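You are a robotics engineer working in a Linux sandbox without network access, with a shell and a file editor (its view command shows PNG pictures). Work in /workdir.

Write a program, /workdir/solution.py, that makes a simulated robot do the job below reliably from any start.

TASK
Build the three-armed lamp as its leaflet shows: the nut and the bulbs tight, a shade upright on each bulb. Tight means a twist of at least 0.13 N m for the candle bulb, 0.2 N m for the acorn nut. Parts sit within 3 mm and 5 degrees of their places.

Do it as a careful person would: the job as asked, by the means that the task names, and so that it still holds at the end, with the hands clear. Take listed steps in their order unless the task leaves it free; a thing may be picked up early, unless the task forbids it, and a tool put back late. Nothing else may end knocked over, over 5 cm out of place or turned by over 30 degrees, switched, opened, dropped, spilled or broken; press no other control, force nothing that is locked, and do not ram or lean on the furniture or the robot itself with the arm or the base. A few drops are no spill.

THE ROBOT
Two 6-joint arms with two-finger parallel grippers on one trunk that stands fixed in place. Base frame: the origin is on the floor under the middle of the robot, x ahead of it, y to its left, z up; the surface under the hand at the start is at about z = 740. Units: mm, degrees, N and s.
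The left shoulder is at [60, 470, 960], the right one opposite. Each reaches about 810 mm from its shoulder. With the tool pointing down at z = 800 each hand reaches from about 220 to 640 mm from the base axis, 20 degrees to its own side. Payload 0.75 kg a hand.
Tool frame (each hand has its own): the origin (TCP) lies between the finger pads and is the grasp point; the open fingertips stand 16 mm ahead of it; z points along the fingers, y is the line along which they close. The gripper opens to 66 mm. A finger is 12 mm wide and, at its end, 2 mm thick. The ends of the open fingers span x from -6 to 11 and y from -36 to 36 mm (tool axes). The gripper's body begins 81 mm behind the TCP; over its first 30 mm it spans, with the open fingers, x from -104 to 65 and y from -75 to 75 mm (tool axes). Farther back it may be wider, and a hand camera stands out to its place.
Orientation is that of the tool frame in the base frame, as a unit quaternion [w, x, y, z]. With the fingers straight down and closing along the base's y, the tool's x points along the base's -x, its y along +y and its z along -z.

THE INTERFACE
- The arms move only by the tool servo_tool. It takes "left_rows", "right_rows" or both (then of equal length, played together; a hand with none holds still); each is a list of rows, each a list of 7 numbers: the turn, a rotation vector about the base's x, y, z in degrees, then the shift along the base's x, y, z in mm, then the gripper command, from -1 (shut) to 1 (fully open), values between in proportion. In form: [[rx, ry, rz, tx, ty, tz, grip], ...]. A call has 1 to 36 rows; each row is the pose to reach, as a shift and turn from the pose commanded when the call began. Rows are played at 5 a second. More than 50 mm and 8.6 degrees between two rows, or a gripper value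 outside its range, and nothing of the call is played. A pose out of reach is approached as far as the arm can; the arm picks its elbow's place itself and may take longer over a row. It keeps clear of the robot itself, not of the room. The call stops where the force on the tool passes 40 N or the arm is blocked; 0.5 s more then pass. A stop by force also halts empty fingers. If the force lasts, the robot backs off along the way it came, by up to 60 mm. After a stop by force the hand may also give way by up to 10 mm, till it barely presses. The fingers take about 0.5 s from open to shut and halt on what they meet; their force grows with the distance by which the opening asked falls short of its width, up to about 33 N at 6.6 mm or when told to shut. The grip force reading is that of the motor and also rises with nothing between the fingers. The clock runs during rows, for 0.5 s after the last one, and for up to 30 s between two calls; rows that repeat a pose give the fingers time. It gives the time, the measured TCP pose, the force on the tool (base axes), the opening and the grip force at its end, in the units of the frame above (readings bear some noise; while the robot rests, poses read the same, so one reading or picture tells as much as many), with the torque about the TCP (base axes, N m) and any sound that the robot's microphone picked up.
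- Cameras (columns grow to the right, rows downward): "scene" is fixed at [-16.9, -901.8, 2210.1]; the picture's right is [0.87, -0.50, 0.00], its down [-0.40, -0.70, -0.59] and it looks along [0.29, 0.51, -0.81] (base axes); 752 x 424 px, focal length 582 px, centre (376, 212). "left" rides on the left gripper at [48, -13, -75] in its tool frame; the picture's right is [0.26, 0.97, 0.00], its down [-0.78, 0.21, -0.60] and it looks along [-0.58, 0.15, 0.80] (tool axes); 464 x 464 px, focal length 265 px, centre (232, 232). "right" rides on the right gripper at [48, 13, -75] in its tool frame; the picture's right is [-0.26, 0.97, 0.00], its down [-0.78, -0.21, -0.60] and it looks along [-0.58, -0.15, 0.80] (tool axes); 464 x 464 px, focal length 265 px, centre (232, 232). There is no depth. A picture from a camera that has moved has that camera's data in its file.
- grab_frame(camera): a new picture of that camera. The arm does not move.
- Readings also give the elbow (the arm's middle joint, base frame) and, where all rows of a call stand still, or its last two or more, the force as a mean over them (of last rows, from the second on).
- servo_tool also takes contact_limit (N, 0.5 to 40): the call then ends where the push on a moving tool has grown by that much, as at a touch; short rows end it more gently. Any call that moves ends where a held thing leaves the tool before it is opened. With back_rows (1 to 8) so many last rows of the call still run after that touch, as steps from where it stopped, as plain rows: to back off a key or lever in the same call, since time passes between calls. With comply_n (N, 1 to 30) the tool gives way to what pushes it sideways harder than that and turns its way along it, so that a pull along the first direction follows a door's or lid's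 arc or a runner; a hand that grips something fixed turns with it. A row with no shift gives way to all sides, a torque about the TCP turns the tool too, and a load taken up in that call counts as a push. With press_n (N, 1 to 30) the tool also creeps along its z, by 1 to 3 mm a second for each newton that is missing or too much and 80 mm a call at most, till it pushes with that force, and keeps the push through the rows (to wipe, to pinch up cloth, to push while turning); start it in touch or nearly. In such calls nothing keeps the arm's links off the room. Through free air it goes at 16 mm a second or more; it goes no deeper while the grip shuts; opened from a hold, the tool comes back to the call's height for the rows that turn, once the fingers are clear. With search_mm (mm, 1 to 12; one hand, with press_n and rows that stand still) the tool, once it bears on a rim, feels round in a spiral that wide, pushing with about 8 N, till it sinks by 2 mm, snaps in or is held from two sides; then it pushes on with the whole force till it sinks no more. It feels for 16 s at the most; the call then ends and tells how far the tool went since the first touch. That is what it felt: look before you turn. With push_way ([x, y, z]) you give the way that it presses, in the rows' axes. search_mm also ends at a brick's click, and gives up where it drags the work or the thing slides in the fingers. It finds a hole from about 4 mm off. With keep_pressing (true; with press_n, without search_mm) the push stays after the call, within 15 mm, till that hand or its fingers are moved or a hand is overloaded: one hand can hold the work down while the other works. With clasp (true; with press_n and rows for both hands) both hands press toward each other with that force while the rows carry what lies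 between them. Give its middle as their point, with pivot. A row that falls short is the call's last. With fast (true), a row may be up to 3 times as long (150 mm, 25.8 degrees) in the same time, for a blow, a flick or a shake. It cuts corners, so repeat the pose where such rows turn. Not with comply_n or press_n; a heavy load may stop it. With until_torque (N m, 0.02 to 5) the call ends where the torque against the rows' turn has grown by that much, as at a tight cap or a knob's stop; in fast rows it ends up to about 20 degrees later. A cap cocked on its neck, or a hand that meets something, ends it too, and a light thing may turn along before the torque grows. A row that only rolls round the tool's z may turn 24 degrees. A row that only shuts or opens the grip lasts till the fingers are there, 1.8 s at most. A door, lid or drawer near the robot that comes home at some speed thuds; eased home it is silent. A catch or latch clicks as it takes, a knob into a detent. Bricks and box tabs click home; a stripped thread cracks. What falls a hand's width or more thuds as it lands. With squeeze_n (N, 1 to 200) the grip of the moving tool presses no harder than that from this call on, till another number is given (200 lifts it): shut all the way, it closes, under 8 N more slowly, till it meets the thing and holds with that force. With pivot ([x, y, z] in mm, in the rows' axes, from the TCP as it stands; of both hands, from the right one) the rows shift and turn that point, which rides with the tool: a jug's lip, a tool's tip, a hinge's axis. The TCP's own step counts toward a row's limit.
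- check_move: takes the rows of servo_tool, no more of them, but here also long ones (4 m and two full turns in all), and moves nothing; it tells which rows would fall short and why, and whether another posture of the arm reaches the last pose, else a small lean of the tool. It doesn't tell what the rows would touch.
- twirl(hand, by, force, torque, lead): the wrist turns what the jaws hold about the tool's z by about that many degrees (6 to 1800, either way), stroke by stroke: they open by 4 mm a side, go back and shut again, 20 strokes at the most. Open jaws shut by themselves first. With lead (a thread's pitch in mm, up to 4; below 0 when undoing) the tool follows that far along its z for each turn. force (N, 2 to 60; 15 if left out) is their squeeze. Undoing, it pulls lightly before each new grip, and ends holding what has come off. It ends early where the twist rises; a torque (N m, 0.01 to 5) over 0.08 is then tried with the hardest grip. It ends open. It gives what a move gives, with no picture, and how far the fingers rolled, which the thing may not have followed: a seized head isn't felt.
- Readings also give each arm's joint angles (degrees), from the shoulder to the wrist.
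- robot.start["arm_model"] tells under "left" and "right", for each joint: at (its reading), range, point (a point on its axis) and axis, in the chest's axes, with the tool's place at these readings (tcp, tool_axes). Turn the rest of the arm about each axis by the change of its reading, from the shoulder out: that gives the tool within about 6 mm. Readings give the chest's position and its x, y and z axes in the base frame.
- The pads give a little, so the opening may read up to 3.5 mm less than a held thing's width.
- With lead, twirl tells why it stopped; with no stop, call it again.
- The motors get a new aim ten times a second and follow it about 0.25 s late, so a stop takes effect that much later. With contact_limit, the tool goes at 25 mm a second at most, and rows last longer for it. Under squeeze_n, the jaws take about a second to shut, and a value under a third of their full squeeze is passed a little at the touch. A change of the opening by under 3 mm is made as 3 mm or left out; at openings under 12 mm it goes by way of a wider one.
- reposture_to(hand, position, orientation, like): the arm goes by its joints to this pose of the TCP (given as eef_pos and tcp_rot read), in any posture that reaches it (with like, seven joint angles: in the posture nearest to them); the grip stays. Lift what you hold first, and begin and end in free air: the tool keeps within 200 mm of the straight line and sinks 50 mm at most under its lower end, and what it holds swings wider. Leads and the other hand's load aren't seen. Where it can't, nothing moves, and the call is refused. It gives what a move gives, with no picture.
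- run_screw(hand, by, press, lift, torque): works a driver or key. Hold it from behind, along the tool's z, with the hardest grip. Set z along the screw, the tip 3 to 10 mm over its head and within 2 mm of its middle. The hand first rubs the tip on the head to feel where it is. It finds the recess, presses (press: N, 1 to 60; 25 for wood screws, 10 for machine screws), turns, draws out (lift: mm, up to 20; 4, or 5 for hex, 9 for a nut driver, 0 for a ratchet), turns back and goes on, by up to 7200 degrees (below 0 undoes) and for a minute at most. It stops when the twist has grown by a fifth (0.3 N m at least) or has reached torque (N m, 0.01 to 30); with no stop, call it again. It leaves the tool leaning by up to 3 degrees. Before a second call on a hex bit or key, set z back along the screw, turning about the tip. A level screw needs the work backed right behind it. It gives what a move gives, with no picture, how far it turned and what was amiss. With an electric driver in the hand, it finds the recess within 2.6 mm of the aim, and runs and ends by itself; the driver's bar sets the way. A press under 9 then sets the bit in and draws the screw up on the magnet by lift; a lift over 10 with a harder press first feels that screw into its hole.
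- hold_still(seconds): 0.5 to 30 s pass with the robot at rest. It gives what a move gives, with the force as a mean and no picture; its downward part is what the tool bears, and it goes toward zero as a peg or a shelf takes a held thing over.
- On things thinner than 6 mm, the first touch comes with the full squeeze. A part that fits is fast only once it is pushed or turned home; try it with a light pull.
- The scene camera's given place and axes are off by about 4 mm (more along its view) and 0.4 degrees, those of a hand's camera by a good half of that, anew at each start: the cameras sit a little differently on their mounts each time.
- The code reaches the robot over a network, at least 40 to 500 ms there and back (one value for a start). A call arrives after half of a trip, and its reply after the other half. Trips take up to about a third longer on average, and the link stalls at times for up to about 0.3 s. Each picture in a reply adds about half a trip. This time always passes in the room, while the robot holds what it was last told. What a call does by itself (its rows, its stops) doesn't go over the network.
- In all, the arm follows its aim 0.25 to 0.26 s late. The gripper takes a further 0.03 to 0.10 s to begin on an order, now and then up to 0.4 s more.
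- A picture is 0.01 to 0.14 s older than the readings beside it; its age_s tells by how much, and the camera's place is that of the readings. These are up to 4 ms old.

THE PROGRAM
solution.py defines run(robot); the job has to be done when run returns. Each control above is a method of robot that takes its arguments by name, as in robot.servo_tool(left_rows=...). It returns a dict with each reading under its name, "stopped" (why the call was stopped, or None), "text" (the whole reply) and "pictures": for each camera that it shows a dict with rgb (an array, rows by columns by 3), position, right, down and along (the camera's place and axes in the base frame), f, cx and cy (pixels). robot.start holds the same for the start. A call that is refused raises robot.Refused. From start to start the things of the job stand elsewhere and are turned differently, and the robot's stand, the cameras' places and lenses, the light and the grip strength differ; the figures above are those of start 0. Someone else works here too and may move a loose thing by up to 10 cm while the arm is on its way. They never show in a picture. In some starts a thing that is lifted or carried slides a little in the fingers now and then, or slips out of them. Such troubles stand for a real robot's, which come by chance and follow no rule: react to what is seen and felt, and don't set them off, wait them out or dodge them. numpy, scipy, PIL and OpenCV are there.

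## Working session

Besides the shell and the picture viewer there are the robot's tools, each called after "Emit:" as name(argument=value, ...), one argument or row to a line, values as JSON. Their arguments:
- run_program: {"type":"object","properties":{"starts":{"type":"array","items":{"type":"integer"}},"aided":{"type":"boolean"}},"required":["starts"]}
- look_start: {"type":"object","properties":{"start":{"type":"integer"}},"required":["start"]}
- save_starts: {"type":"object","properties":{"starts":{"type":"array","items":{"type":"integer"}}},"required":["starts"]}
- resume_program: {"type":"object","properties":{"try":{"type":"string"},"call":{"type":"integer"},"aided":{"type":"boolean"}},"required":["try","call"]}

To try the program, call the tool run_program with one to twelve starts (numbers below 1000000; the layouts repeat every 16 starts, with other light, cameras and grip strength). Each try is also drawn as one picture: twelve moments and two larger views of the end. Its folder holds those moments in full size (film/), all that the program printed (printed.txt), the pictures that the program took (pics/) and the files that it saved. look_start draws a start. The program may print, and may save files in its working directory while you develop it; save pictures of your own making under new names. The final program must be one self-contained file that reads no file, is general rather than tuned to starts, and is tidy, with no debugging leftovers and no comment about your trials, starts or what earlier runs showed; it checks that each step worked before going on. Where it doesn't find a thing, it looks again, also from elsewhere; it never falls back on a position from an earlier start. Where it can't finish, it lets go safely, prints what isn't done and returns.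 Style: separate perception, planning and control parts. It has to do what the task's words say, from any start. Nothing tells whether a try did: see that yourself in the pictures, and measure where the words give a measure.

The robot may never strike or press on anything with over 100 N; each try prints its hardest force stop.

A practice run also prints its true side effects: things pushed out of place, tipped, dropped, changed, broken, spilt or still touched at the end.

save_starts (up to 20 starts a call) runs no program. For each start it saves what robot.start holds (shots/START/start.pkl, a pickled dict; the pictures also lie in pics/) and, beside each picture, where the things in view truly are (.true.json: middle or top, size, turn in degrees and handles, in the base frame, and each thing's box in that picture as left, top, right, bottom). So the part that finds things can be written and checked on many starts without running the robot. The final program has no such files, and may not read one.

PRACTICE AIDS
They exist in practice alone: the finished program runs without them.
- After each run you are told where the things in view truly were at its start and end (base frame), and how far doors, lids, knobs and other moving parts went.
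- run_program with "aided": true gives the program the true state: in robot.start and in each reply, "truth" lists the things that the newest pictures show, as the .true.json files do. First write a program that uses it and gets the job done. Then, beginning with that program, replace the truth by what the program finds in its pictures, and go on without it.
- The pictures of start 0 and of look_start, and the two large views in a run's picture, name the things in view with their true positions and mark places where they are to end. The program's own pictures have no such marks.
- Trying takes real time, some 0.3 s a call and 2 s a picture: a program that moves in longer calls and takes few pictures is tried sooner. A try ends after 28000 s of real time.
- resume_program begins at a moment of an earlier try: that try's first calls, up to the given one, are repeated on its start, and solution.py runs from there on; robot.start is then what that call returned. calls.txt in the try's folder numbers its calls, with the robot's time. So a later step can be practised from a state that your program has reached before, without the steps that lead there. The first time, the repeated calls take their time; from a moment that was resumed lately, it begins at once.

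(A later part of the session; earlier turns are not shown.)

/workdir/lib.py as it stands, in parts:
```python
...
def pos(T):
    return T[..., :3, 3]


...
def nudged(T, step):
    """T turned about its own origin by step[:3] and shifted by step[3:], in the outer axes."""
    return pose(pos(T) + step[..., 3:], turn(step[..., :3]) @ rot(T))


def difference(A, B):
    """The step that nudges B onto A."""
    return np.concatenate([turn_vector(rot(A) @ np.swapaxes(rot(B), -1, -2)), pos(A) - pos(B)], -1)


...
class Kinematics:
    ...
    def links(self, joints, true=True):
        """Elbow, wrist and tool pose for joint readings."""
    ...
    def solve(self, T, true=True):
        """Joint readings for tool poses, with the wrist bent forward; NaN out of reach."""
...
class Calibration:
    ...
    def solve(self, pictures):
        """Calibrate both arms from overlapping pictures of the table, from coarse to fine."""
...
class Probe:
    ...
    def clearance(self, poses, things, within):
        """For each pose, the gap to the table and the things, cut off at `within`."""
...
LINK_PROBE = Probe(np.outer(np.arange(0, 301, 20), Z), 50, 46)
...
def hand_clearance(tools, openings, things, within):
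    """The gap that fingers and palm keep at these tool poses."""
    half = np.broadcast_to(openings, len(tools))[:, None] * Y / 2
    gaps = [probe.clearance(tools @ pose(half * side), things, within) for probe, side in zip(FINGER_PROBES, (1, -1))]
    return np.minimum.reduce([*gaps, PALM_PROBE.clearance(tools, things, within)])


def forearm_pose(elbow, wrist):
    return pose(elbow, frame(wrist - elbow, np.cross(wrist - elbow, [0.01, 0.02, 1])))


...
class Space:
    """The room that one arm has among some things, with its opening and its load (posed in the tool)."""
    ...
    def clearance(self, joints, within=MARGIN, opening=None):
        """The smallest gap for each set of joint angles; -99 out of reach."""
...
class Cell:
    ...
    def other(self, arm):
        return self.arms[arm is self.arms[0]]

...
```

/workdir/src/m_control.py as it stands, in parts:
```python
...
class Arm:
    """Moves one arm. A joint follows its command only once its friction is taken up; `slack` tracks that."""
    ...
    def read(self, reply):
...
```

```bash
cd /workdir && cat src/j_site.py src/k_leaflet.py src/s_mounting.py; cat dev/h.py
```

```text
# ======================================================================================
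# Planning: where the lamp is built, and how the heavy column slides there
# ======================================================================================

HOLDERS = SOCKETS @ HOLDER
SHOULDERS = np.array([Kinematics(hand).shoulder[:2] for hand in HANDS])
BASE_RADIUS = 69.5
FARTHEST_THREAD = 578.0


def thread_reach(sites):
    """How far the farthest thread lies from its nearer shoulder: threads are turned from straight above."""
    threads = apply(sites, np.vstack([pos(HOLDERS), Z]))[..., None, :2]
    return norm(threads - SHOULDERS).min(-1).max(-1)


def segment_distance(points, a, b):
    """For each segment on the table's plane, its distance from the nearest of the points."""
    points, a, b = points[:, :2], a[..., None, :2], b[..., None, :2]
    along = np.clip(dot(points - a, b - a) / np.maximum(dot(b - a, b - a), 1e-9), 0, 1)
    return norm(points - a - along[..., None] * (b - a)).min(-1)


def way_gap(thing, start, sites):
    """The gap between a thing and the column's base as that slides from the start to each site."""
    return segment_distance(apply(thing.T, thing.shape.points[:80]), pos(start), pos(sites)) - BASE_RADIUS


def arms_gap(thing, sites):
    """The gap, seen from above, between a thing and the lamp's arms at each site."""
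    holders = apply(sites, pos(HOLDERS))
    return segment_distance(apply(thing.T, thing.shape.points[:40]), pos(sites)[..., None, :], holders).min(-1) - 23


def choose_site(column, fixed, loose, table):
    """The column's best pose to build on: in reach of both hands, with few parts in the way."""
    spots = np.stack(np.meshgrid(np.arange(290, 470, 10), np.arange(-200, 201, 10), column.T[2, 3]), -1).reshape(-1, 3)
    turns = np.arange(-60, 61, 7.5)
    sites = pose(spots[:, None], about(Z, turns) @ rot(column.T)).reshape(-1, 4, 4)
    turned, ways = np.abs(np.tile(turns, len(spots))), norm(pos(sites) - pos(column.T))
    sites, turned, ways = np.concatenate([sites, column.T[None]]), np.append(turned, 0), np.append(ways, 0)
    moves = ways > 0
    reach, edge = thread_reach(sites) + 6 * moves, -table.distance(pos(sites)) - BASE_RADIUS
    usable = (reach < FARTHEST_THREAD) & (turned <= 0.3 * ways) & (edge > -12 + 12 * moves) & (sites[:, 0, 3] > 310)
    sites, turned, ways, moves, reach, edge = (a[usable] for a in (sites, turned, ways, moves, reach, edge))
    costs = 3.0 * moves + ways / 150 + turned / 40 + (np.maximum(reach - 530, 0) / 28) ** 2 + ramp(edge, 20, 0)
    farther = ramp(norm(pos(sites)[:, None, :2] - SHOULDERS).max(1), 560, 670)
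    costs += farther * (2 + 1.5 * sum(thing.shape is ARM and axis_z(thing.T)[2] < 0.8 for thing in loose))
    for shade in (thing for thing in loose if thing.shape is SHADE):
        shoulder = SHOULDERS[norm(SHOULDERS - shade.middle[:2]).argmin()]
        costs += ramp(norm(apply(sites, pos(HOLDERS))[..., :2] - shoulder), 690, 710).sum(1)
    costs += 0.6 * ramp(table.distance(apply(sites, pos(HOLDERS))).max(1), -40, 20)
    for thing in fixed:
        needed = np.minimum(12, way_gap(thing, column.T, column.T) - 1)
        gaps = way_gap(thing, column.T, sites)
        costs += np.where(gaps < needed, np.inf, 1.5 * ramp(gaps, 30, 12) * moves)
        costs += 6 * ramp(arms_gap(thing, sites), 40, 0) * (thing.shape not in STANDING)
    for thing in loose:
        blocks = np.maximum(ramp(way_gap(thing, column.T, sites), 24, 18) * moves, ramp(arms_gap(thing, sites), 40, 5))
        costs += blocks * (2.0 if thing.shape in (ARM, SHADE) else 1.3)
    return sites[costs.argmin()] if np.isfinite(costs).any() else None


def creep_off(tools, poses):
    """How far the fingers may slide on the column as they drag it along these poses; pushing its hub, they do not."""
    lengthwise = np.cross(tools[:, :3, 1], Z)
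    pulls = dot(np.diff(pos(poses), axis=0, prepend=pos(poses)[:1]), lengthwise)
    outward = dot(pos(tools @ pose([FINGER_MIDDLE, 0, 8])) - pos(poses), lengthwise)
    return np.cumsum(np.abs(pulls) * (outward * np.sign(pulls) > -10))


def plan_haul(arms, column, things, site):
    """The arm and grasp with which the column gets farthest towards the site, and its poses on the way."""
    step = difference(site, column.T)
    poses = nudged(column.T, np.linspace(0, 1, int(norm(step[3:]) / 6) + 3)[:, None] * step)
    grasps, best = grasps_of(COLUMN), (-np.inf, None)
    for arm in arms:
        space = Space(arm.kinematics, things, OPEN)
        scores = reach_scores(space, column.T @ grasps.poses, grasps.widths, 0) + grasps.merits
        outward = unit(pos(column.T)[:2] - arm.kinematics.shoulder[:2])
        scores += 5 * abs(dot(outward, unit(step[3:5])))
        for k in np.nonzero(np.isfinite(scores))[0]:
            tools = poses @ grasps.poses[k]
            joints, retreats = (arm.kinematics.solve(tools @ pose(-Z * back)) for back in (0, STAND_OFF))
            room = np.minimum(arm.kinematics.room(joints), arm.kinematics.room(retreats))
            fine = (room > 2) & (np.abs(joints - retreats).max(1) < 40)
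            fine[1:] &= np.abs(np.diff(joints, axis=0)).max(1) < 8
            fine &= space.clearance(joints, 14, opening_for(grasps.widths[k])) > 10
            fine &= creep_off(tools, poses) < 1.3 * grasps.widths[k]
            count = int(np.cumprod(fine).sum())
            score = scores[k] + 14 * count / len(poses)
            if count >= min(len(poses), 4) and score > best[0]:
                best = score, (arm, grasps.one(0, k), poses[:count])
    return best[1]


def in_the_way(thing, start, site):
    """Whether a loose part would be hit by the sliding column, or be left under the lamp's arms."""
    slides = norm(pos(site) - pos(start)) > 0
    return slides and way_gap(thing, start, site) < 16 or arms_gap(thing, site) < 18


def out_of_reach(arms, part, fixed, site):
    """Whether a part, far from the arms or close to the site, would be hard to pick up once the lamp is there."""
    if norm(part.middle[:2] - SHOULDERS).min() < 600 and norm((part.middle - pos(site))[:2]) > 220:
        return False
    lamp = [Thing(COLUMN, site)] + [Thing(ARM, T) for T in site @ SOCKETS]
    if part.shape in (BULB, SHADE):
        lamp += [Thing(BULB, T) for T in site @ HOLDERS @ pose(Z * 35)]
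    return all(picking_scores(arm.kinematics, part, grasps_of(part.shape), fixed + lamp, []).max() < -3 for arm in arms)


def resting_height(thing):
    return thing.middle[2] - apply(thing.T, thing.shape.points)[:, 2].min()


def spare_places(thing, things, table, start, site, shoulders, count):
    """Poses for a part, lying as it does now, on free table handy to one of the shoulders; best first.

    They keep clear of the column's way from its start to its site.
    """
    spots = np.stack(np.meshgrid(np.arange(240, 680, 20), np.arange(-700, 701, 20), TABLE_Z + 12), -1).reshape(-1, 3)
    size = norm(apply(thing.T, thing.shape.points)[:, :2] - thing.middle[:2]).max()
    way = spread(pos(start), pos(site), 10)
    gaps = [-table.distance(spots) - 25, segment_distance(way, spots, spots) - BASE_RADIUS - 12,
            norm((spots - pos(site))[:, :2]) - 160]
    gaps += [segment_distance(apply(other.T, other.shape.points), spots, spots) for other in things]
    gaps = np.minimum.reduce(gaps) - size
    reach = norm(spots[:, None, :2] - shoulders).min(1)
    costs = (norm(spots - thing.middle) / 250 - np.minimum(gaps, 55) / 10
             + 6 * ramp(reach, 480, 720) + 3 * ramp(reach, 380, 260))
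    spots, chosen = spots[gaps > 10][np.argsort(costs[gaps > 10])], []
    while len(spots) and len(chosen) < count:
        chosen.append(spots[0] + Z * (resting_height(thing) - 12))
        spots = spots[norm(spots - spots[0]) > 70]
    middles = pose(np.reshape(chosen, (-1, 1, 3)), about(Z, [0, 45, -45, 90, -90, 135, -135, 180]) @ rot(thing.T))
    return (middles @ pose(-thing.shape.middle)).reshape(-1, 4, 4)


# ======================================================================================
# Planning: the leaflet's steps
# ======================================================================================

class Thread:
    """A part that is screwed down by `length`, gripped from above at `height`, until it bears `twist` (N m)."""

    def __init__(self, length, pitch, height, width, twist):
        self.length, self.pitch, self.height, self.width, self.twist = length, pitch, height, width, twist


class Step:
    """Parts of one shape go to seats posed in their anchors: `depth` down from first touch, pressed with `force`.

    `aim` is how nearly a part has to be lined up over its seat, and `fit` how near to it a seated one is seen.
    A part that no socket guides stays on only if it is let go within `catch` of its seat's axis.
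    """

    def __init__(self, shape, anchor, seats, depth, force, thread=None, aim=(1.8, 1.3, 4), fit=(5, 3.5, 3),
                 catch=np.inf):
        self.shape, self.anchor, self.seats, self.catch = shape, anchor, np.reshape(seats, (-1, 4, 4)), catch
        self.depth, self.force, self.thread, self.aim, self.fit = depth, force, thread, np.array(aim), np.array(fit)

    def free_seats(self, column):
        """Pairs of anchor and seat that still want a part."""
        return [(anchor, seat) for anchor in column.family if anchor.shape is self.anchor for seat in self.seats
                if not any(rider.shape is self.shape and norm(pos(rider.T) - pos(anchor.T @ seat)) < 20
                           for rider in anchor.riders)]

    def misfit(self, T, seat):
        """How far a part is from its seat: turned, sideways and higher."""
        step = difference(T, seat)
        turned = angle_between(axis_z(T), axis_z(seat)) if self.shape.round else norm(step[:3])
        return np.array([turned, norm(step[3:5]), step[5]])

    def is_seated(self, T, seat, leeway=1.0):
        """Whether a part is at its seat, or farther down its thread."""
        error = self.misfit(T, seat)
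        return bool((error < self.fit * leeway).all() and error[2] > -6 - (self.thread.length if self.thread else 0))


STEPS = [Step(ARM, COLUMN, SOCKETS, 20.4, 10),
         Step(COVER, COLUMN, pose(Z * 108.4), 23.6, 8),
         Step(NUT, COLUMN, pose(Z * 133), 0.0, 4, Thread(8.0, 1.25, 17.5, 24.5, 0.2), fit=(9, 4, 3), catch=1.7),
         Step(SLEEVE, ARM, HOLDER, 48.0, 6, fit=(7, 5, 3.5)),
         Step(BULB, ARM, HOLDER @ pose(Z * 42), 6.0, 6, Thread(7.5, 2.6, 49.0, 35.3, 0.13), fit=(12, 6, 3)),
         Step(SHADE, BULB, pose(Z * 13.5), 75.5, 0, aim=(3.5, 2.2, 6), fit=(5, 4, 3.5))]


# ======================================================================================
# Skills: seating a part, and screwing it tight
# ======================================================================================

EXTRA_TWIST = 0.09  # N m over what a thread needs


def line_up(cell, arm, step, anchor, seat):
    """Hold the load just over its seat, judged from pictures of both.

    Returns the seat by the arm's readings, or None if the load sits in the hand such that the arm cannot take it there.
    """
    viewer, hover = cell.other(arm), Z * (step.depth + 5)
    seated = anchor.T @ seat @ inverse(arm.load.T)
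    way = [shifted(seated, hover + Z * 17), shifted(seated, hover / 2), seated, stand_off(seated)]
    ahead = arm.kinematics.solve(np.array(way))
    cell.go(arm, *ahead)
    cell.spots = [pos(anchor.T @ seat)]
    points = pos(anchor.T @ seat) + np.outer(step.depth + np.array([-12, 1, 10, 22, 35]), Z)
    eyes, watching = [pos(arm.camera.place(arm.joints))], False
    for leeway in (1, 1, 1, 1.2, 1.4, 1.7):
        if not watching:
            if not cell.view(viewer, points, eyes, ahead, anchor):
                cell.park(viewer)
            eyes.append(pos(viewer.camera.place(viewer.joints)))
        pictures = measure_load(cell, arm)
        watching = cell.locate(anchor, pictures)
        if not watching and len(eyes) > 2:
            raise Mishap("the lamp is not where it was")
        if watching:
            target = arm.tool @ inverse(pictures[0].tool) @ anchor.T @ seat
            error = step.misfit(arm.carried.T, shifted(target, hover))
            note("   lined", error)
            goal = shifted(target, hover) @ inverse(arm.load.T)
            tools = np.array([shifted(goal, Z * 2), shifted(goal, -hover), anchor.T @ seat @ inverse(arm.load.T)])
            if (arm.kinematics.room(arm.kinematics.solve(tools[:2])).min() < -2 or (error[:2] > [20, 30]).any()
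                    or hand_clearance(tools[2:], arm.opening, cell.things, 3)[0] < -3):
                return None
            if (np.abs(error) < step.aim * leeway).all():
                return target
            arm.glide(shifted(goal, Z * 2), 0.25)
            arm.settle(goal, pos(arm.load.T), (1.0, 0.8, 2.0))
    raise Mishap(f"the {step.shape.name} could not be lined up")


def lower(cell, arm, step, anchor, seat, target):
    """Take the lined-up load down and press it home; returns whether the pictures show it seated."""
    def tool_at(height):
        return shifted(target, Z * height) @ inverse(arm.load.T)

    if step.force:
        arm.settle(tool_at(step.depth + 4), pos(arm.load.T), (1.0, 0.6, 2.0), 3)
        if step.depth:
            arm.slide(tool_at(step.depth - 3), 0.12)
        else:
            arm.settle(tool_at(1.5), pos(arm.load.T), (1.5, 0.5, 1.0))
        note("   near", step.misfit(arm.carried.T, target))
        arm.press(step.force, int(step.depth / 2.5) + 5)
        note("   pressed", step.misfit(arm.carried.T, target))
        if step.misfit(arm.carried.T, target)[2] > 3:
            arm.press(step.force, int(step.depth / 2.5) + 5, search_mm=3)
            note("   searched", step.misfit(arm.carried.T, target))
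    else:
        arm.slide(tool_at(step.depth / 2), 0.2)
        arm.slide(tool_at(4), 0.12)
        arm.settle(tool_at(1), tolerance=(2.0, 1.5, 2.0), tries=4)
    pictures = measure_load(cell, arm)
    cell.locate(anchor, pictures)
    note("   lowered", step.misfit(pictures[0].tool @ arm.load.T, anchor.T @ seat))
    seen, place = pictures[0].tool @ arm.load.T, anchor.T @ seat
    return step.is_seated(seen, place, 1.1 if step.force else 2.0) and step.misfit(seen, place)[1] < step.catch


def set_upright(part, seat):
    """Take a part to be at its seat, spun as it is."""
    part.move_to(pose(pos(seat), turn_onto(axis_z(part.T), axis_z(seat)) @ rot(part.T)))


def inspect(cell, part, step, anchor, seat, pictures):
    """Whether the pictures show a part at its seat in the anchor."""
    cell.locate(anchor, pictures)
    set_upright(part, anchor.T @ seat)
    found = cell.refit(part, pictures, (3, 3), (10, 6, 3.5, 2, 2))
    note("   inspect", step.misfit(part.T, anchor.T @ seat))
    if not (found and step.is_seated(part.T, anchor.T @ seat)):
        return False
    if part.shape.round:
        set_upright(part, anchor.T @ seat)
    return True


def mount(cell, arm, step, anchor, seat):
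    """Put an arm's load at its seat in the anchor, and let it go there."""
    for _ in range(4):
        target = line_up(cell, arm, step, anchor, seat)
        if target is not None:
            with contextlib.suppress(Mishap):
                if lower(cell, arm, step, anchor, seat, target):
                    break
            if not arm.rise(max(step.depth + 18 - step.misfit(arm.carried.T, target)[2], 18)):
                break  # its seat holds it fast
        goal = plan_place(arm, inverse(arm.load.T), (anchor.T @ seat)[None], cell.things, step.depth + 22)
        if goal is None and target is None:
            raise Mishap(f"the {step.shape.name} cannot go to its place as it sits in the hand")
        seat = seat if goal is None else inverse(anchor.T) @ goal
    else:
        raise Mishap(f"the {step.shape.name} does not go into its place")
    part = let_go(cell, arm)
    arm.open_to(OPEN)
    if not inspect(cell, part, step, anchor, seat, [cell.snap(hand) for hand in cell.arms]):
        raise Mishap(f"the {step.shape.name} did not stay in its place")
    anchor.riders.append(part)


def wind_back(arm):
    """Roll the open hand back for a new stroke; returns the twist that the wrist's friction alone shows."""
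    if arm.pinned:
        arm.bear_down(0)
    arm.pin()
    arm.roll(WOUND_BACK - 6 - arm.rolled)
    arm.roll(6, 3)
    return arm.twist


def stroke(arm, thread, idle):
    """Roll on till the wrist's end, the thread is tight or the fingers slide off; returns the highest twist borne."""
    peak, end, narrowest = 0.0, -WOUND_BACK, arm.opening - 2.6
    arm.bear_down(5)
    while arm.rolled < end - 10 and arm.opening > narrowest:
        if not arm.roll(min(end - arm.rolled, 160), 8, until_torque=0.08) and arm.twist - idle < 0.12:
            continue
        twists = [0.0]
        while len(twists) < 30 and arm.rolled < end + 8 and arm.opening > narrowest:
            if arm.roll(1.6, 0.8):
                raise Mishap(f"the {arm.hand} hand was stopped as it turned")
            twists.append(arm.twist - idle)
            peak = max(peak, np.mean(twists[-2:]))
            slipping = len(twists) > 10 and max(twists[-10:]) < max(twists[:-10]) + 0.01
            if peak > thread.twist + EXTRA_TWIST or slipping and peak > 0.1 or len(twists) > 7 and peak < 0.08:
                break
        note("   twists", np.array(twists), "idle", idle, "rolled", arm.rolled)
        if peak > 0.11:
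            break
    return peak


def sight_thread(cell, arm, part):
    """Locate the lamp round a part; returns the pictures, and the pose that takes them to the arm's readings."""
    pictures = [cell.snap(arm), cell.snap(cell.other(arm))]
    if not cell.locate(part, pictures):
        raise Mishap("the lamp is not where it was")
    return pictures, arm.tool @ inverse(pictures[0].tool)


def tighten(cell, part, step, anchor):
    """Screw a part down from above, stroke by stroke, till it bears the full twist."""
    thread, name = step.thread, part.shape.name
    home, waist = step.seats[0] @ pose(-Z * thread.length), pose(Z * thread.height)
    plan = plan_thread_grip(cell.arms, pos(part.T @ waist), cell.things)
    if plan is None:
        raise Mishap(f"the {name} cannot be reached from above")
    arm, tool, wait = plan
    viewer = cell.other(arm)
    ahead = arm.kinematics.solve(tool @ pose(R=about(Z, np.arange(0, 330, 40))))
    arm.open_to(OPEN)
    cell.go(arm, wait, *ahead)
    cell.spots = [part.middle]
    points = part.middle + np.outer([-8, 0, 8], Z)
    if not cell.view(viewer, points, [pos(arm.camera.place(arm.joints))], ahead, part, 170):
        cell.park(viewer)
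    pictures, to_readings = sight_thread(cell, arm, part)
    if not cell.refit(part, pictures, (1.5, 2.5)):
        raise Mishap(f"the {name} is not on its thread")
    note("tighten", name, arm.hand, step.misfit(part.T, anchor.T @ step.seats[0]))
    go_round(arm, pose(pos(to_readings @ part.T @ waist), rot(tool)), OPEN)
    best, firm, idles = 0.0, 0, []
    for _ in range(int(thread.length / thread.pitch * 1.2) + 6):
        arm.open_to(OPEN)
        idles.append(wind_back(arm))
        _, to_readings = sight_thread(cell, arm, part)
        arm.open_to(opening_for(thread.width))
        arm.settle(pose(pos(to_readings @ part.T @ waist), rot(tool)), tolerance=(1.5, 1.0, 2.0), tries=5)
        arm.shut(200)
        if arm.opening < thread.width - 7:
            raise Mishap(f"the {name} is not on its thread")
        twist = stroke(arm, thread, np.mean(idles))
        best, firm = max(best, twist), firm + (twist > 1.25 * thread.twist)
        left = step.misfit(part.T, anchor.T @ home)[2] - thread.pitch * (arm.rolled - WOUND_BACK) / 360
        set_upright(part, anchor.T @ home @ pose(Z * max(left, 0)))
        note("   stroke", twist, "idle", np.mean(idles), "left", left, "w", arm.opening)
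        if twist > thread.twist + EXTRA_TWIST or firm == 2:
            break
    withdraw(arm, OPEN)
    seated = inspect(cell, part, step, anchor, home, [cell.snap(arm), cell.snap(viewer)])
    if not seated or best < 1.1 * thread.twist:
        raise Mishap(f"the {name} did not come tight on its seat")


# ---------------- dev harness
import pickle,time,os,sys,traceback,types,resource
np.set_printoptions(precision=2,suppress=True,linewidth=220)
cv2.setNumThreads(1)
SH={s.name:s for s in (LEAFLET,COLUMN,SHADE,ARM_RACK,BULB_RACK,SLEEVE_BOARD,ARM,COVER,BULB,SLEEVE,NUT,HOLDER_ON_PAN)}
LOG=open('log.txt','w');CALLS=[];SPY=[None];SHOTS=[];NSHOT=[0]
def log(*a):
    s=SPY[0];print(f'{s.n:4d}' if s else '',*[round(float(x),2) if isinstance(x,(float,np.floating)) else x for x in a],file=LOG,flush=True)
class Spy:
    def __init__(s,r,n=0):s.r=r;s.n=n;s.start=r.start;s.Refused=r.Refused;s.last=r.start;s.truth=None;SPY[0]=s
    def __getattr__(s,k):
        f=getattr(s.r,k)
        def g(**kw):
            s.n+=1;o=f(**kw)
            if k!='grab_frame' and k!='check_move':s.last=o
            if o.get('truth'):s.truth=o['truth']
            CALLS.append((s.n,k,{a:(np.array(b,np.float32) if 'rows' in a else b) for a,b in kw.items()},{a:b for a,b in o.items() if a not in('pictures','text')}))
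            opts={a:b for a,b in kw.items() if 'rows' not in a};snd=[v for a,v in o.items() if 'sound' in a and v]
            if k=='servo_tool' and (o.get('stopped') or 'out of reach' in o['text'] or snd or 'search_mm' in kw):log('      call',opts,'|',o.get('stopped'),snd,'|',brief(o))
            return o
        return g
def brief(o):
    return ' / '.join(l for l in o['text'].split('\n') if not l.startswith(('left_','right_','chest','clock')))[:300]
MOD=sys.modules['sol']=types.ModuleType('sol')
for _k,_v in list(globals().items()):
    if isinstance(_v,type) and _v.__module__==__name__:_v.__module__='sol';setattr(MOD,_k,_v)
class Pk(pickle.Pickler):
    def persistent_id(s,o):
        if isinstance(o,Shape) and o.name in SH:return o.name
        if isinstance(o,Spy):return 'robot'
        if isinstance(o,Grain):
            if not os.path.exists('grain.pkl'):pickle.dump((o.cell,o.values,o.weights),open('grain.pkl','wb'))
            return 'grain'
def mark(job):
    s=SPY[0]
    with open(f'{s.n}.ck','wb') as f:Pk(f).dump(job)
    log('---- mark clock',s.last['clock'],'cpu',int(time.process_time()),'mem',resource.getrusage(0).ru_maxrss//1024)
    if STOP(job):raise KeyboardInterrupt
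def restore(path,spy):
    class U(pickle.Unpickler):
        def persistent_load(s,k):return spy if k=='robot' else Grain(*pickle.load(open(os.path.dirname(path)+'/grain.pkl','rb'))) if k=='grain' else SH[k]
    return U(open(path,'rb')).load()
def overlay(p,things,size=300,focus=None,radius=None,label=''):
    focus=things[0].middle if focus is None else focus;radius=radius or max(things[0].shape.radius,35)
    c,d=p.project(np.array(focus));h=np.clip(radius/max(d,20)*p.focal*1.15,15,232);s=size/2/h;c=np.clip(c,h,464-h)
    M=np.array([[s,0,size/2-s*c[0]],[0,s,size/2-s*c[1]]]);im=cv2.warpAffine(p.rgb,M,(size,size),flags=cv2.INTER_CUBIC)
    for t in things:
        S=Sighting(t,p,[o for o in things if o is not t])
        if len(S.points)<2:continue
        S.search(t.T,2);r=S.residuals(t.T)[0];ok=(abs(r)<1)&(S.strength>0.4)
        for (u,v),k in zip(p.project(apply(t.T,S.points))[0]*s+M[:,2],ok):cv2.circle(im,(int(u*8),int(v*8)),6,(0,255,0) if k else (255,0,0),-1,cv2.LINE_AA,3)
    im=cv2.rotate(im,cv2.ROTATE_180) if rot(p.T)[2,1]>0 else im
    cv2.putText(im,label,(2,12),0,0.45,(255,255,0));os.makedirs('ov',exist_ok=True);NSHOT[0]+=1
    cv2.imwrite(f'ov/{SPY[0].n if SPY[0] else 0:04d}_{NSHOT[0]:03d}.jpg',im[...,::-1])
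def note(*a,pictures=(),things=(),trace=False):
    if a:log(*a)
    if trace:log('      at',' < '.join(f'{f.name}' for f in traceback.extract_tb(sys.exc_info()[2])[::-1]))
    for p in pictures:overlay(p,things,label=f'{SPY[0].n if SPY[0] else 0} {str(a[0]).strip()} {p.camera.hand}')
def of(c,shape):return [t for t in c.things if t.shape is shape]
STOP=lambda job:False
RESUME=None
_run,_Job=run,Job
def run(robot):
    global Job
    spy=Spy(robot,RESUME[1] if RESUME else 0)
    try:
        if RESUME:
            job=restore(f'/workdir/runs/{RESUME[0]}/{RESUME[1]}.ck',spy);Job=lambda r:job
        _run(spy)
    except KeyboardInterrupt:print('stopped')
    except Exception:log(traceback.format_exc());print(traceback.format_exc()[-500:])
    log('END clock',spy.last['clock'],'cpu',int(time.process_time()))
    pickle.dump(CALLS,open('calls.pkl','wb'))
```

```bash
cd /workdir && cat > /tmp/gap.py <<'E'
import sys
src=open('/workdir/dev/behind.py').read()
head,tail=src.split("for n in map(int,args):")
exec(head)
def _slide2(s,goal,pace=0.4,**o):
    start=s.tool;dense=s.kinematics.solve(nudged(start,np.linspace(0,1,20)[:,None]*difference(goal,start)))
    c=JOB[0].cell
    for t in c.things+c.other(s).body:
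        g=Space(s.kinematics,[t],s.opening).clearance(dense)
        if g.min()<0.3:
            e,w,T=s.kinematics.links(dense)
            print('   ',sys._getframe(2).f_code.co_name,t.shape.name,t.middle,g.round(1),'hand',hand_clearance(T,s.opening,[t],22).min(),'link',LINK_PROBE.clearance(forearm_pose(e,w),[t],22).min(),'open',s.opening,pos(start),pos(goal),file=sys.stderr)
    s.joints=dense[-1]
Arm.slide=_slide2
exec("for n in map(int,args):"+tail)
E
export OMP_NUM_THREADS=1 OPENBLAS_NUM_THREADS=1; (timeout 300 python /tmp/gap.py 0 12 & timeout 300 python /tmp/gap.py 16 23; wait) 2>&1 | cut -c1-400; cat src/m_control.py
```

```text
    go_round bulb [263.7 180.8 921.5] [22.  22.  22.  22.  22.  22.  22.  22.  22.  22.  22.  22.   8.   6.8  5.7  4.3  2.8  1.4 -0.1 -1.6] hand 22.0 link -1.6040326242602063 open 21.5 [448.3 -99.5 838.2] [ 454.8 -109.6  819.7]
    pick_up bulb [263.7 180.8 921.5] [-4.2 -3.2 -2.1 -1.1 -0.1  0.9  1.9  2.9  3.9  4.8  5.7  6.6 22.  22.  22.  22.  22.  22.  22.  22. ] hand 22.0 link -4.188752821225975 open 6.5 [ 455.3 -110.6  818. ] [ 455.3 -110.6  863. ]
    pick_up bulb [266.3 184.  921.5] [-1.8 -0.7  0.4  1.4  2.5  3.5  4.5  5.5  6.5  8.9 22.  22.  22.  22.  22.  22.  22.  22.  22.  22. ] hand 22.0 link -1.7753763507271358 open 6.5 [ 459.5 -105.5  818. ] [ 459.5 -105.5  863. ]
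16 28s shL shRv shL shRv shL 
0 33s shL shRv shL shRv shL 
    pick_up bulb [266.3 185.2 921.5] [-1.5 -0.4  0.7  1.7  2.8  3.8  4.8  5.8  6.8 22.  22.  22.  22.  22.  22.  22.  22.  22.  22.  22. ] hand 22.0 link -1.4761235514217006 open 6.5 [ 463.  -102.7  818. ] [ 463.  -102.7  863. ]
    pick_up bulb [267.9 204.4 921.5] [-0.7  0.2  1.1  1.9  2.8  3.6  4.4  5.2  6.   6.8  7.5  8.2 22.  22.  22.  22.  22.  22.  22.  22. ] hand 22.0 link -0.7203332415552524 open 6.5 [511.9 -20.1 820.3] [511.9 -20.1 865.3]
23 30s shL shRv shL shRv shL 
12 30s shL shRv shL shRv shL 


# ======================================================================================
# Control: one arm
# ======================================================================================

class Mishap(Exception):
    """A step did not go as planned; the job looks again and retries."""


class Arm:
    """Moves one arm. A joint follows its command only once its friction is taken up; `slack` tracks that."""

    STIFFNESS = np.array([1.2, 4.6, 3.9, 1.05, 2.0, 0.5])  # N m per degree

    def __init__(self, robot, hand):
        self.robot, self.hand = robot, hand
        self.kinematics = Kinematics(hand)
        self.camera = Camera(hand, self.kinematics)
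        self.joints = self.opening = self.reply = None
        self.load = self.source = None  # what the hand holds, posed in the tool, and as it lay before
        self.held = 0.0  # the opening at which the load was gripped
        self.grip, self.slack = 1.0, np.zeros(6)
        self.read(robot.start)
        self.aim, self.pinned = self.joints, False

    def read(self, reply):
        w, x, y, z = reply[self.hand + "_tcp_rot"]
        told = pose(reply[self.hand + "_eef_pos"], Rotation.from_quat([x, y, z, w]).as_matrix())
        coarse = np.delete(reply[self.hand + "_joint angles"], 2)
        J = self.kinematics.jacobian(coarse, true=False)
        gap = difference(told, self.kinematics.tool(coarse, true=False))
        self.joints = coarse + np.linalg.solve(J.T @ J + np.eye(6), J.T @ gap)
        self.opening, self.reply = reply[self.hand + "_grip_width"], reply

    @property
    def tool(self):
        return self.kinematics.tool(self.joints)

    @property
    def carried(self):
        return Thing(self.load.shape, self.tool @ self.load.T)

    @property
    def command(self):
        return self.joints + self.slack

    @property
    def body(self):
        return arm_body(self.kinematics, self.joints, self.opening) + ([self.carried] if self.load else [])

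    @property
    def friction(self):
        return np.array([0.28, 1.45 * self.lever(self.joints), 0.42, 0.12, 0.08, 0.2])

    def lever(self, joints):
        """How far out from the shoulder the arm's weight hangs, in m."""
        _, wrist, tool = self.kinematics.links(joints)
        return sum(norm((point - self.kinematics.shoulder)[..., :2]) for point in (wrist, pos(tool))) / 2000

    def upheld(self, joints):
        """The aim at which the soft joints sag to these angles."""
        return joints - np.multiply.outer(self.lever(joints), [0, 2.55, 0, 0, 0, 0]) - [0, 0, 0.55, 0, 0, 0]

    def rows(self, commands, origin):
        """Rows that step the joints' aim as these commands step from the origin."""
        aims = self.aim + self.upheld(np.vstack([origin, commands])) - self.upheld(origin)
        told, self.aim = self.kinematics.tool(aims, true=False), aims[-1]
        return [[*map(float, step), self.grip] for step in difference(told[1:], told[0])]

    def account(self, commands, reply):
        """Take in a reply: the new readings, and how much of the joints' friction is taken up."""
        before, self.slack = self.joints, np.zeros(6)
        self.read(reply)
        if reply["stopped"] or "out of reach" in reply["text"]:
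            self.aim, self.pinned = self.joints, False
            return reply["stopped"] or "out of reach"
        friction = self.friction
        if len(commands) > 3:
            for command in commands:
                before = np.clip(before, command - friction, command + friction)
            self.slack = commands[-1] - before
        else:
            moved, lag = self.joints - before, np.clip(commands[-1] - self.joints, -friction, friction)
            self.slack = np.where(np.abs(moved) > 0.13, np.sign(moved) * friction, lag)
        return None

    def play(self, commands, **options):
        """Send joint commands as rows; returns why the arm stopped early, if it did."""
        line = np.vstack([self.command, *commands])
        for k in range(0, len(commands), 36):
            piece = line[k + 1:k + 37]
            reply = self.robot.servo_tool(**{self.hand + "_rows": self.rows(piece, line[k])}, **options)
            stopped = self.account(piece, reply)
            if stopped:
                return stopped
        return None

    def paced(self, dense, pace):
        """Commands along a line of joint angles, one for each row: easing in and out, and leading by the friction."""
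        told = self.kinematics.tool(dense, true=False)
        steps = difference(told[1:], told[:-1])
        cost = np.maximum.reduce([norm(steps[:, :3]) / 7.0, norm(steps[:, 3:]) / 36,
                                  np.abs(np.diff(dense, axis=0)).max(1) / 10])
        along = np.concatenate([[0], np.cumsum(cost / pace + 1e-9)])
        weights = np.concatenate([[0.5], np.ones(int(along[-1])), [0.6, 0.25]])
        marks = np.concatenate([[0], np.cumsum(weights)]) / weights.sum() * along[-1]
        joints = np.stack([np.interp(marks, along, joint) for joint in dense.T], 1)
        lead, friction, commands = self.slack, self.friction, []
        for before, after in zip(joints, joints[1:]):
            lead = np.clip(lead + 7 * (after - before), -friction, friction)
            commands.append(after + lead)
        return commands

    def follow(self, waypoints, pace=1.0):
        """Go through free air along joint waypoints; returns whether the arm got to their end."""
        self.pin()
        commands = [command for a, b in zip([self.joints, *waypoints], waypoints)
                    for command in self.paced(np.linspace(a, b, 40), pace)]
        stopped = self.play(commands + commands[-1:])
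        if stopped and stopped != "out of reach":
            raise Mishap(f"the {self.hand} arm was stopped on its way: {stopped}")
        self.rest(waypoints[-1])
        return travel(self.joints, waypoints[-1]) < 60

    def rest(self, goal):
        """Wait while the arm is still catching up with its goal."""
        for _ in range(4):
            before = self.joints
            if travel(before, goal) < 12:
                return
            self.play([self.command])
            if travel(before, self.joints) < 1.5:
                return

    def slide(self, goal, pace=0.4, **options):
        """Take the tool straight to a pose; returns why it stopped early, if it did."""
        start = self.tool
        dense = self.kinematics.solve(nudged(start, np.linspace(0, 1, 20)[:, None] * difference(goal, start)))
        if not np.abs(np.diff(dense, axis=0)).max() < 20:
            raise Mishap(f"the {self.hand} arm cannot go straight there")
        commands = self.paced(dense, pace)
        return self.play(commands + commands[-1:], **options)

    def glide(self, goal, pace=0.4):
        """Slide where nothing should be in the way."""
        stopped = self.slide(goal, pace)
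        if stopped and stopped != "out of reach":
            raise Mishap(f"the {self.hand} arm was stopped: {stopped}")

    def settle(self, goal, point=np.zeros(3), tolerance=(1.0, 1.0, 1.0), tries=7):
        """Creep up to a pose until a point of the tool is within tolerance: in turn, sideways and in height."""
        target, centre = self.kinematics.solve(goal), pose(point)
        if np.isnan(target).any():
            raise Mishap(f"the {self.hand} arm cannot reach that far")
        for k in range(tries + 1):
            error = difference(goal @ centre, self.tool @ centre)
            miss = np.max(np.array([norm(error[:3]), norm(error[3:5]), abs(error[5])]) / tolerance)
            if miss < 1 + 0.08 * k or k == tries:
                return miss
            step = target - self.joints
            lead = np.where(np.abs(step) < 0.08, self.slack, np.sign(step) * self.friction)
            self.creep(self.joints + 0.9 * step + self.slack + 0.8 * (lead - self.slack))

    def creep(self, command):
        """Go to a joint command close by, in as few rows as that takes."""
        self.play(np.linspace(self.command, command, int(np.abs(command - self.command).sum() / 4) + 2)[1:])

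    def bear_down(self, depth):
        """Aim that far below where the arm stands, so that it is drawn neither up nor aside as its wrist rolls."""
        lower = np.linalg.lstsq(self.kinematics.jacobian(self.joints), np.array([0, 0, 0, 0, 0, -depth]), rcond=0.01)[0]
        self.creep(self.command + self.upheld(self.joints + lower) - self.aim)

    def haul(self, tools, force):
        """Pull what the fingers hold along tool poses, leading the soft joints by what that force bends them."""
        path = self.kinematics.solve(tools)
        leads = [np.degrees(self.kinematics.jacobian(joints)[3:].T @ force) / 1000 / self.STIFFNESS for joints in path]
        commands = [*np.linspace(self.command, path[0] + leads[0], 6)[1:], *(path + leads), *[path[-1] + leads[-1]] * 3]
        if self.play(commands):
            return
        self.slack = commands[-1] - self.joints
        self.play(np.linspace(self.command, self.joints, 5)[1:])

    def open_to(self, opening):
        self.grip = float(np.clip(opening / 33 - 1, -1, 1))
        if abs(opening - self.opening) > 2:
            self.play([self.command] * 2)

    def shut(self, force):
        self.grip = -1.0
        self.play([self.command] * 6, squeeze_n=force)

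    def press(self, force, rows=5, **options):
        """Creep down until the tool pushes with that force."""
        self.play([self.command] * rows, press_n=force, push_way=[0, 0, -1], **options)
        self.aim, self.pinned, self.slack = self.joints, False, np.zeros(6)

    def rise(self, height):
        """Take the tool straight up from where it has pressed; returns whether it came, and eases off if not."""
        self.pin()
        start = self.tool
        self.glide(shifted(start, Z * height), 0.25)
        came = self.pinned = self.tool[2, 3] - start[2, 3] > height / 2
        self.pin()
        return came

    def pin(self):
        """Tell the robot its aim outright, where the arm stands, after a stop or a press has changed it."""
        if self.pinned:
            return
        self.aim = self.upheld(self.command)
        told = self.kinematics.tool(self.aim, true=False)
        x, y, z, w = Rotation.from_matrix(rot(told)).as_quat().tolist()
        self.read(self.robot.reposture_to(hand=self.hand, position=pos(told).tolist(), orientation=[w, x, y, z],
                                          like=np.insert(self.joints, 2, 0).tolist()))
        self.pinned = True

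    @property
    def rolled(self):
        """The wrist's roll, counted the way that threads tighten."""
        return self.joints[5] * self.kinematics.signs[5]

    @property
    def twist(self):
        """The torque that resists a tightening roll, with the wrist's friction in it."""
        return -dot(np.array(self.reply[self.hand + "_torque"]), axis_z(self.tool))

    def roll(self, by, step=22.0, **options):
        """Turn the wrist's last joint alone; returns why it stopped early, if it did."""
        slack, end = self.slack, self.command + np.eye(6)[5] * by * self.kinematics.signs[5]
        stopped = self.play([*np.linspace(self.command, end, int(np.ceil(abs(by) / step)) + 1)[1:], end], **options)
        if not stopped:
            self.slack = np.append(slack[:5], self.slack[5])
        return stopped

    def picture(self):
        data = self.robot.grab_frame(camera=self.hand)["pictures"][self.hand]
        return Picture(self.camera, data, self.joints, self.opening)
```

```bash
cd /workdir && sed -n 1,276p src/b_shapes.py | grep -n "class Shape" ; sed -n '/^class Shape/,$p' src/b_shapes.py; cat src/c_parts.py
```

```text
204:class Shape:
class Shape:
    """A rigid thing made of pieces, with points `gap` apart on its skin.

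    `round_` says that a turn about its z axis changes nothing; `wall` is how thin its walls are.
    `flip` turns it end for end.
    """

    def __init__(self, name, pieces, round_=False, gap=7.0, wall=3.5):
        self.name, self.pieces, self.round, self.gap, self.wall = name, pieces, round_, gap, wall
        samples = [piece.surface(gap / 2) for piece in pieces]
        self.points = np.vstack([p for p, _ in samples])
        self.normals = np.vstack([n for _, n in samples])
        self.materials = np.concatenate([np.full(len(p), piece.material) for (p, _), piece in zip(samples, pieces)])
        self.middle = (self.points.min(0) + self.points.max(0)) / 2
        self.radius = norm(self.points - self.middle).max() + 2
        self.flip = pose(Z * 2 * self.middle[2], about(X, 180))
        outer = np.nonzero(self.distance(self.points + self.normals) > 0)[0]
        kept = outer[thinned(self.points[outer], gap)]
        self.points, self.normals, self.materials = self.points[kept], self.normals[kept], self.materials[kept]

    def distance(self, points):
        return np.minimum.reduce([piece.distance(points) for piece in self.pieces])

    def edges(self, eye, gap):
        """Points, tangents, outward directions, whether each lies on an outline, and materials."""
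        parts = [piece.edges(eye, gap) for piece in self.pieces]
        materials = np.concatenate([np.full(len(rows), piece.material) for rows, piece in zip(parts, self.pieces)])
        point, tangent, n1, n2 = np.vstack(parts).transpose(1, 0, 2)
        sight = unit(eye - point)
        facing = np.stack([dot(sight, n1), dot(sight, n2)])
        shown = facing.max(0) > -0.12
        outline = facing.min(0) < 0.08
        return point[shown], tangent[shown], unit(n1 + n2)[shown], outline[shown], materials[shown]


class Thing:
    """A shape at a pose. `quality` tells how well that suited the pictures; `riders` are mounted on it."""

    def __init__(self, shape, T):
        self.shape, self.T, self.quality, self.riders = shape, T, 1.0, []

    def move_to(self, T):
        for rider in self.riders:
            rider.move_to(T @ inverse(self.T) @ rider.T)
        self.T = T

    def at(self, T):
        """A copy of the thing, with all that it carries, at another pose."""
        copy = Thing(self.shape, T)
        copy.riders = [rider.at(T @ inverse(self.T) @ rider.T) for rider in self.riders]
        return copy

    @property
    def family(self):
        """The thing and all that it carries."""
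        return [self] + [thing for rider in self.riders for thing in rider.family]

    @property
    def middle(self):
        return apply(self.T, self.shape.middle[None])[0]

    def edges(self, eye, gap):
        points, tangents, outward, *rest = self.shape.edges((eye - pos(self.T)) @ rot(self.T), gap)
        return apply(self.T, points), tangents @ rot(self.T).T, outward @ rot(self.T).T, *rest

    def distance(self, points, within):
        """Distances of points from the thing, cut off at `within`."""
        result = np.full(points.shape[:-1], float(within))
        offset = points - self.middle
        near = np.einsum("...i,...i", offset, offset) < (self.shape.radius + within) ** 2
        if near.any():
            result[near] = np.minimum(within, self.shape.distance((points[near] - pos(self.T)) @ rot(self.T)))
        return result


# ======================================================================================
# The lamp's parts, the fixtures on the table, and the robot's own shape
# ======================================================================================

SOCKETS = pose(R=about(Z, [0, 120, 240])) @ pose([20, 0, 94.7])
HOLDER = pose([90, 0, 8.1])

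COLUMN = Shape("column", [
    Turned(BRASS, [(0, 0), (69.5, 0), (69.5, 6.7), (45.8, 12), (24.9, 17.5), (19, 22), (11.15, 34.2), (16.1, 46.5),
                   (15.6, 50.4), (11, 58.9), (30.9, 67.8), (30.9, 70.75), (10.95, 70.75), (10.95, 94.7), (3.9, 94.7),
                   (3.9, 132), (0, 132)]),
    *(Turned(BRASS, [(0, -24), (9.04, -24), (9.04, 0), (6.26, 0), (5.3, -2), (5.3, -22), (0, -22)], socket, (0, 0))
      for socket in SOCKETS)])

ARM = Shape("arm", [
    Turned(BRASS, [(0, -20.4), (4.3, -20.4), (5.05, -19.5), (5.05, 0), (0, 0)], square=(0, 0)),
    block(BRASS, [-6.55, -6.56, 0], [15.5, 6.56, 13.7]),
    Tube(BRASS, [(15.5, 6.9), (28.2, 6.9), (35.4, 2.2), (43.2, -18.8), (51.8, -26.5), (81.2, -26.7), (90.2, -16.5),
                 (90, 1.7)], 4.23),
    Turned(BRASS, [(0, -6.4), (5, -6.4), (23, -2.5), (23, 0), (0, 0)], HOLDER),
    Turned(DARK, [(0, 0), (10.34, 0), (10.34, 48), (7.2, 48), (7.2, 30), (0, 30)], HOLDER)], gap=5.0)

COVER = Shape("cover", [
    Turned(BRASS, [(4.46, 0), (25.8, 0), (25.8, 9.1), (17.5, 12.5), (6.2, 15.9), (4.46, 15.9), (4.46, 0)])], True, 5.0)

NUT = Shape("nut", [
    Turned(BRASS, [(0, 14), (4.33, 14), (4.33, 0), (10.6, 0), (12.3, 4), (12.2, 17.9), (8.4, 27), (1.75, 35.85),
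                   (0, 35.85)])], True, 4.0)

SLEEVE = Shape("sleeve", [Turned(WHITE, [(10.73, 0), (14, 0), (14, 47.8), (10.73, 47.8), (10.73, 0)])], True, 5.0, 2.2)

BULB = Shape("bulb", [
    Turned(WHITE, [(0, 0), (3.6, 0), (6.7, 3), (6.7, 16.7), (10.9, 22), (15.6, 31), (17.67, 42), (16.66, 53),
                   (12.7, 68), (6.5, 82), (2.8, 87.7), (0, 89)])], True, 5.0)

SHADE = Shape("shade", [
    Turned(RED, [(48, 2.5), (50, 2.5), (27.9, 72.5), (25.9, 72.5)]),
    ring(TRIM, 50.2, 1.6, 1.6), ring(TRIM, 26.6, 73.6, 1.6),
    ring(BRASS, 11.9, 59.4, 1.1), ring(BRASS, 19.1, 30, 1.1)], True, 8.0, 1.2)
SPOKE = np.array([[13, 0, 60.5], [25.5, 0, 72.5]])

HOLDER_ON_PAN = Shape("holder", [Turned(piece.material, piece.profile) for piece in ARM.pieces[3:]], True, 5.0)

ARM_RACK = Shape("arm rack", [
    block(WOOD, [-72, -99.6, 0], [71.5, 99.6, 15]), block(WOOD, [-61.8, -99.6, 15], [-34.2, 99.6, 29.4]),
    *(Turned(WOOD, [(0, 29.4), (14.1, 29.4), (14.1, 53.6), (5.5, 53.6), (5.5, 32), (0, 32)], pose([-48, y, 0]), (0, 0))
      for y in (-66, 0, 66))], gap=12.0)

BULB_RACK = Shape("bulb rack", [block(WOOD, [-94.7, -30, 0], [94.7, 30, 21.5])], gap=10.0)

SLEEVE_BOARD = Shape("sleeve board", [
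    block(WOOD, [-84.5, -25, 0], [84.5, 25, 11]),
    *(Turned(WOOD, [(0, 11), (8.1, 11), (8.1, 25.6), (0, 25.6)], pose([x, 0, 0])) for x in (-58, 0, 58))], gap=10.0)

LEAFLET = Shape("leaflet", [
    block(WHITE, [0, -209.5, 0], [3, 209.5, 297], pose([0, 0, 3.6], about(Y, 30))),
    block(WHITE, [0, -209.5, 0], [220, 209.5, 3])], gap=25.0)

FINGER_CORNERS = np.array([(x, y, z) for z, xs, ys in [(16, (-2.5, 8.5), (0, 2.5)), (-47, (-22, 29), (0, 17)),
                                                      (-68, (-20, 25), (0, 22))] for x in xs for y in ys], float)
FINGERS = [Shape("finger", [Hull(DARK, FINGER_CORNERS * [1, side, 1])], gap=7.0) for side in (1, -1)]
PALM = Shape("palm", [
    box(DARK, (-22, 26), (-75, 75), (-68, -128)), box(DARK, (-32, 26), (-28, 28), (-128, -200)),
    box(DARK, (-110, -60), (-22, 22), (-92, -140)), box(DARK, (-70, -22), (-14, 14), (-110, -152)),
    box(DARK, (26, 66), (-27, 27), (-73, -108))], gap=13.0)
LINK = Shape("link", [Tube(DARK, [(0, 0), (0, 300)], 36)], gap=30.0)
BOUNDS = Shape("the robot's trunk, and the room beyond the table", [
    box(DARK, (-200, 180), (-620, 620), (500, 832)), box(DARK, (-200, 175), (-620, 620), (832, 853)),
    box(DARK, (880, 1100), (-900, 900), (500, 1600)),
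    *(box(DARK, (-20, 125), (400 * side, 540 * side), (832, 1010)) for side in (1, -1)),
    *(box(DARK, (-400, 900), (795 * side, 1100 * side), (500, 1600)) for side in (1, -1))], gap=400.0)


def fingers(tool, opening):
    return [Thing(shape, tool @ pose(Y * side * opening / 2)) for shape, side in zip(FINGERS, (1, -1))]
```

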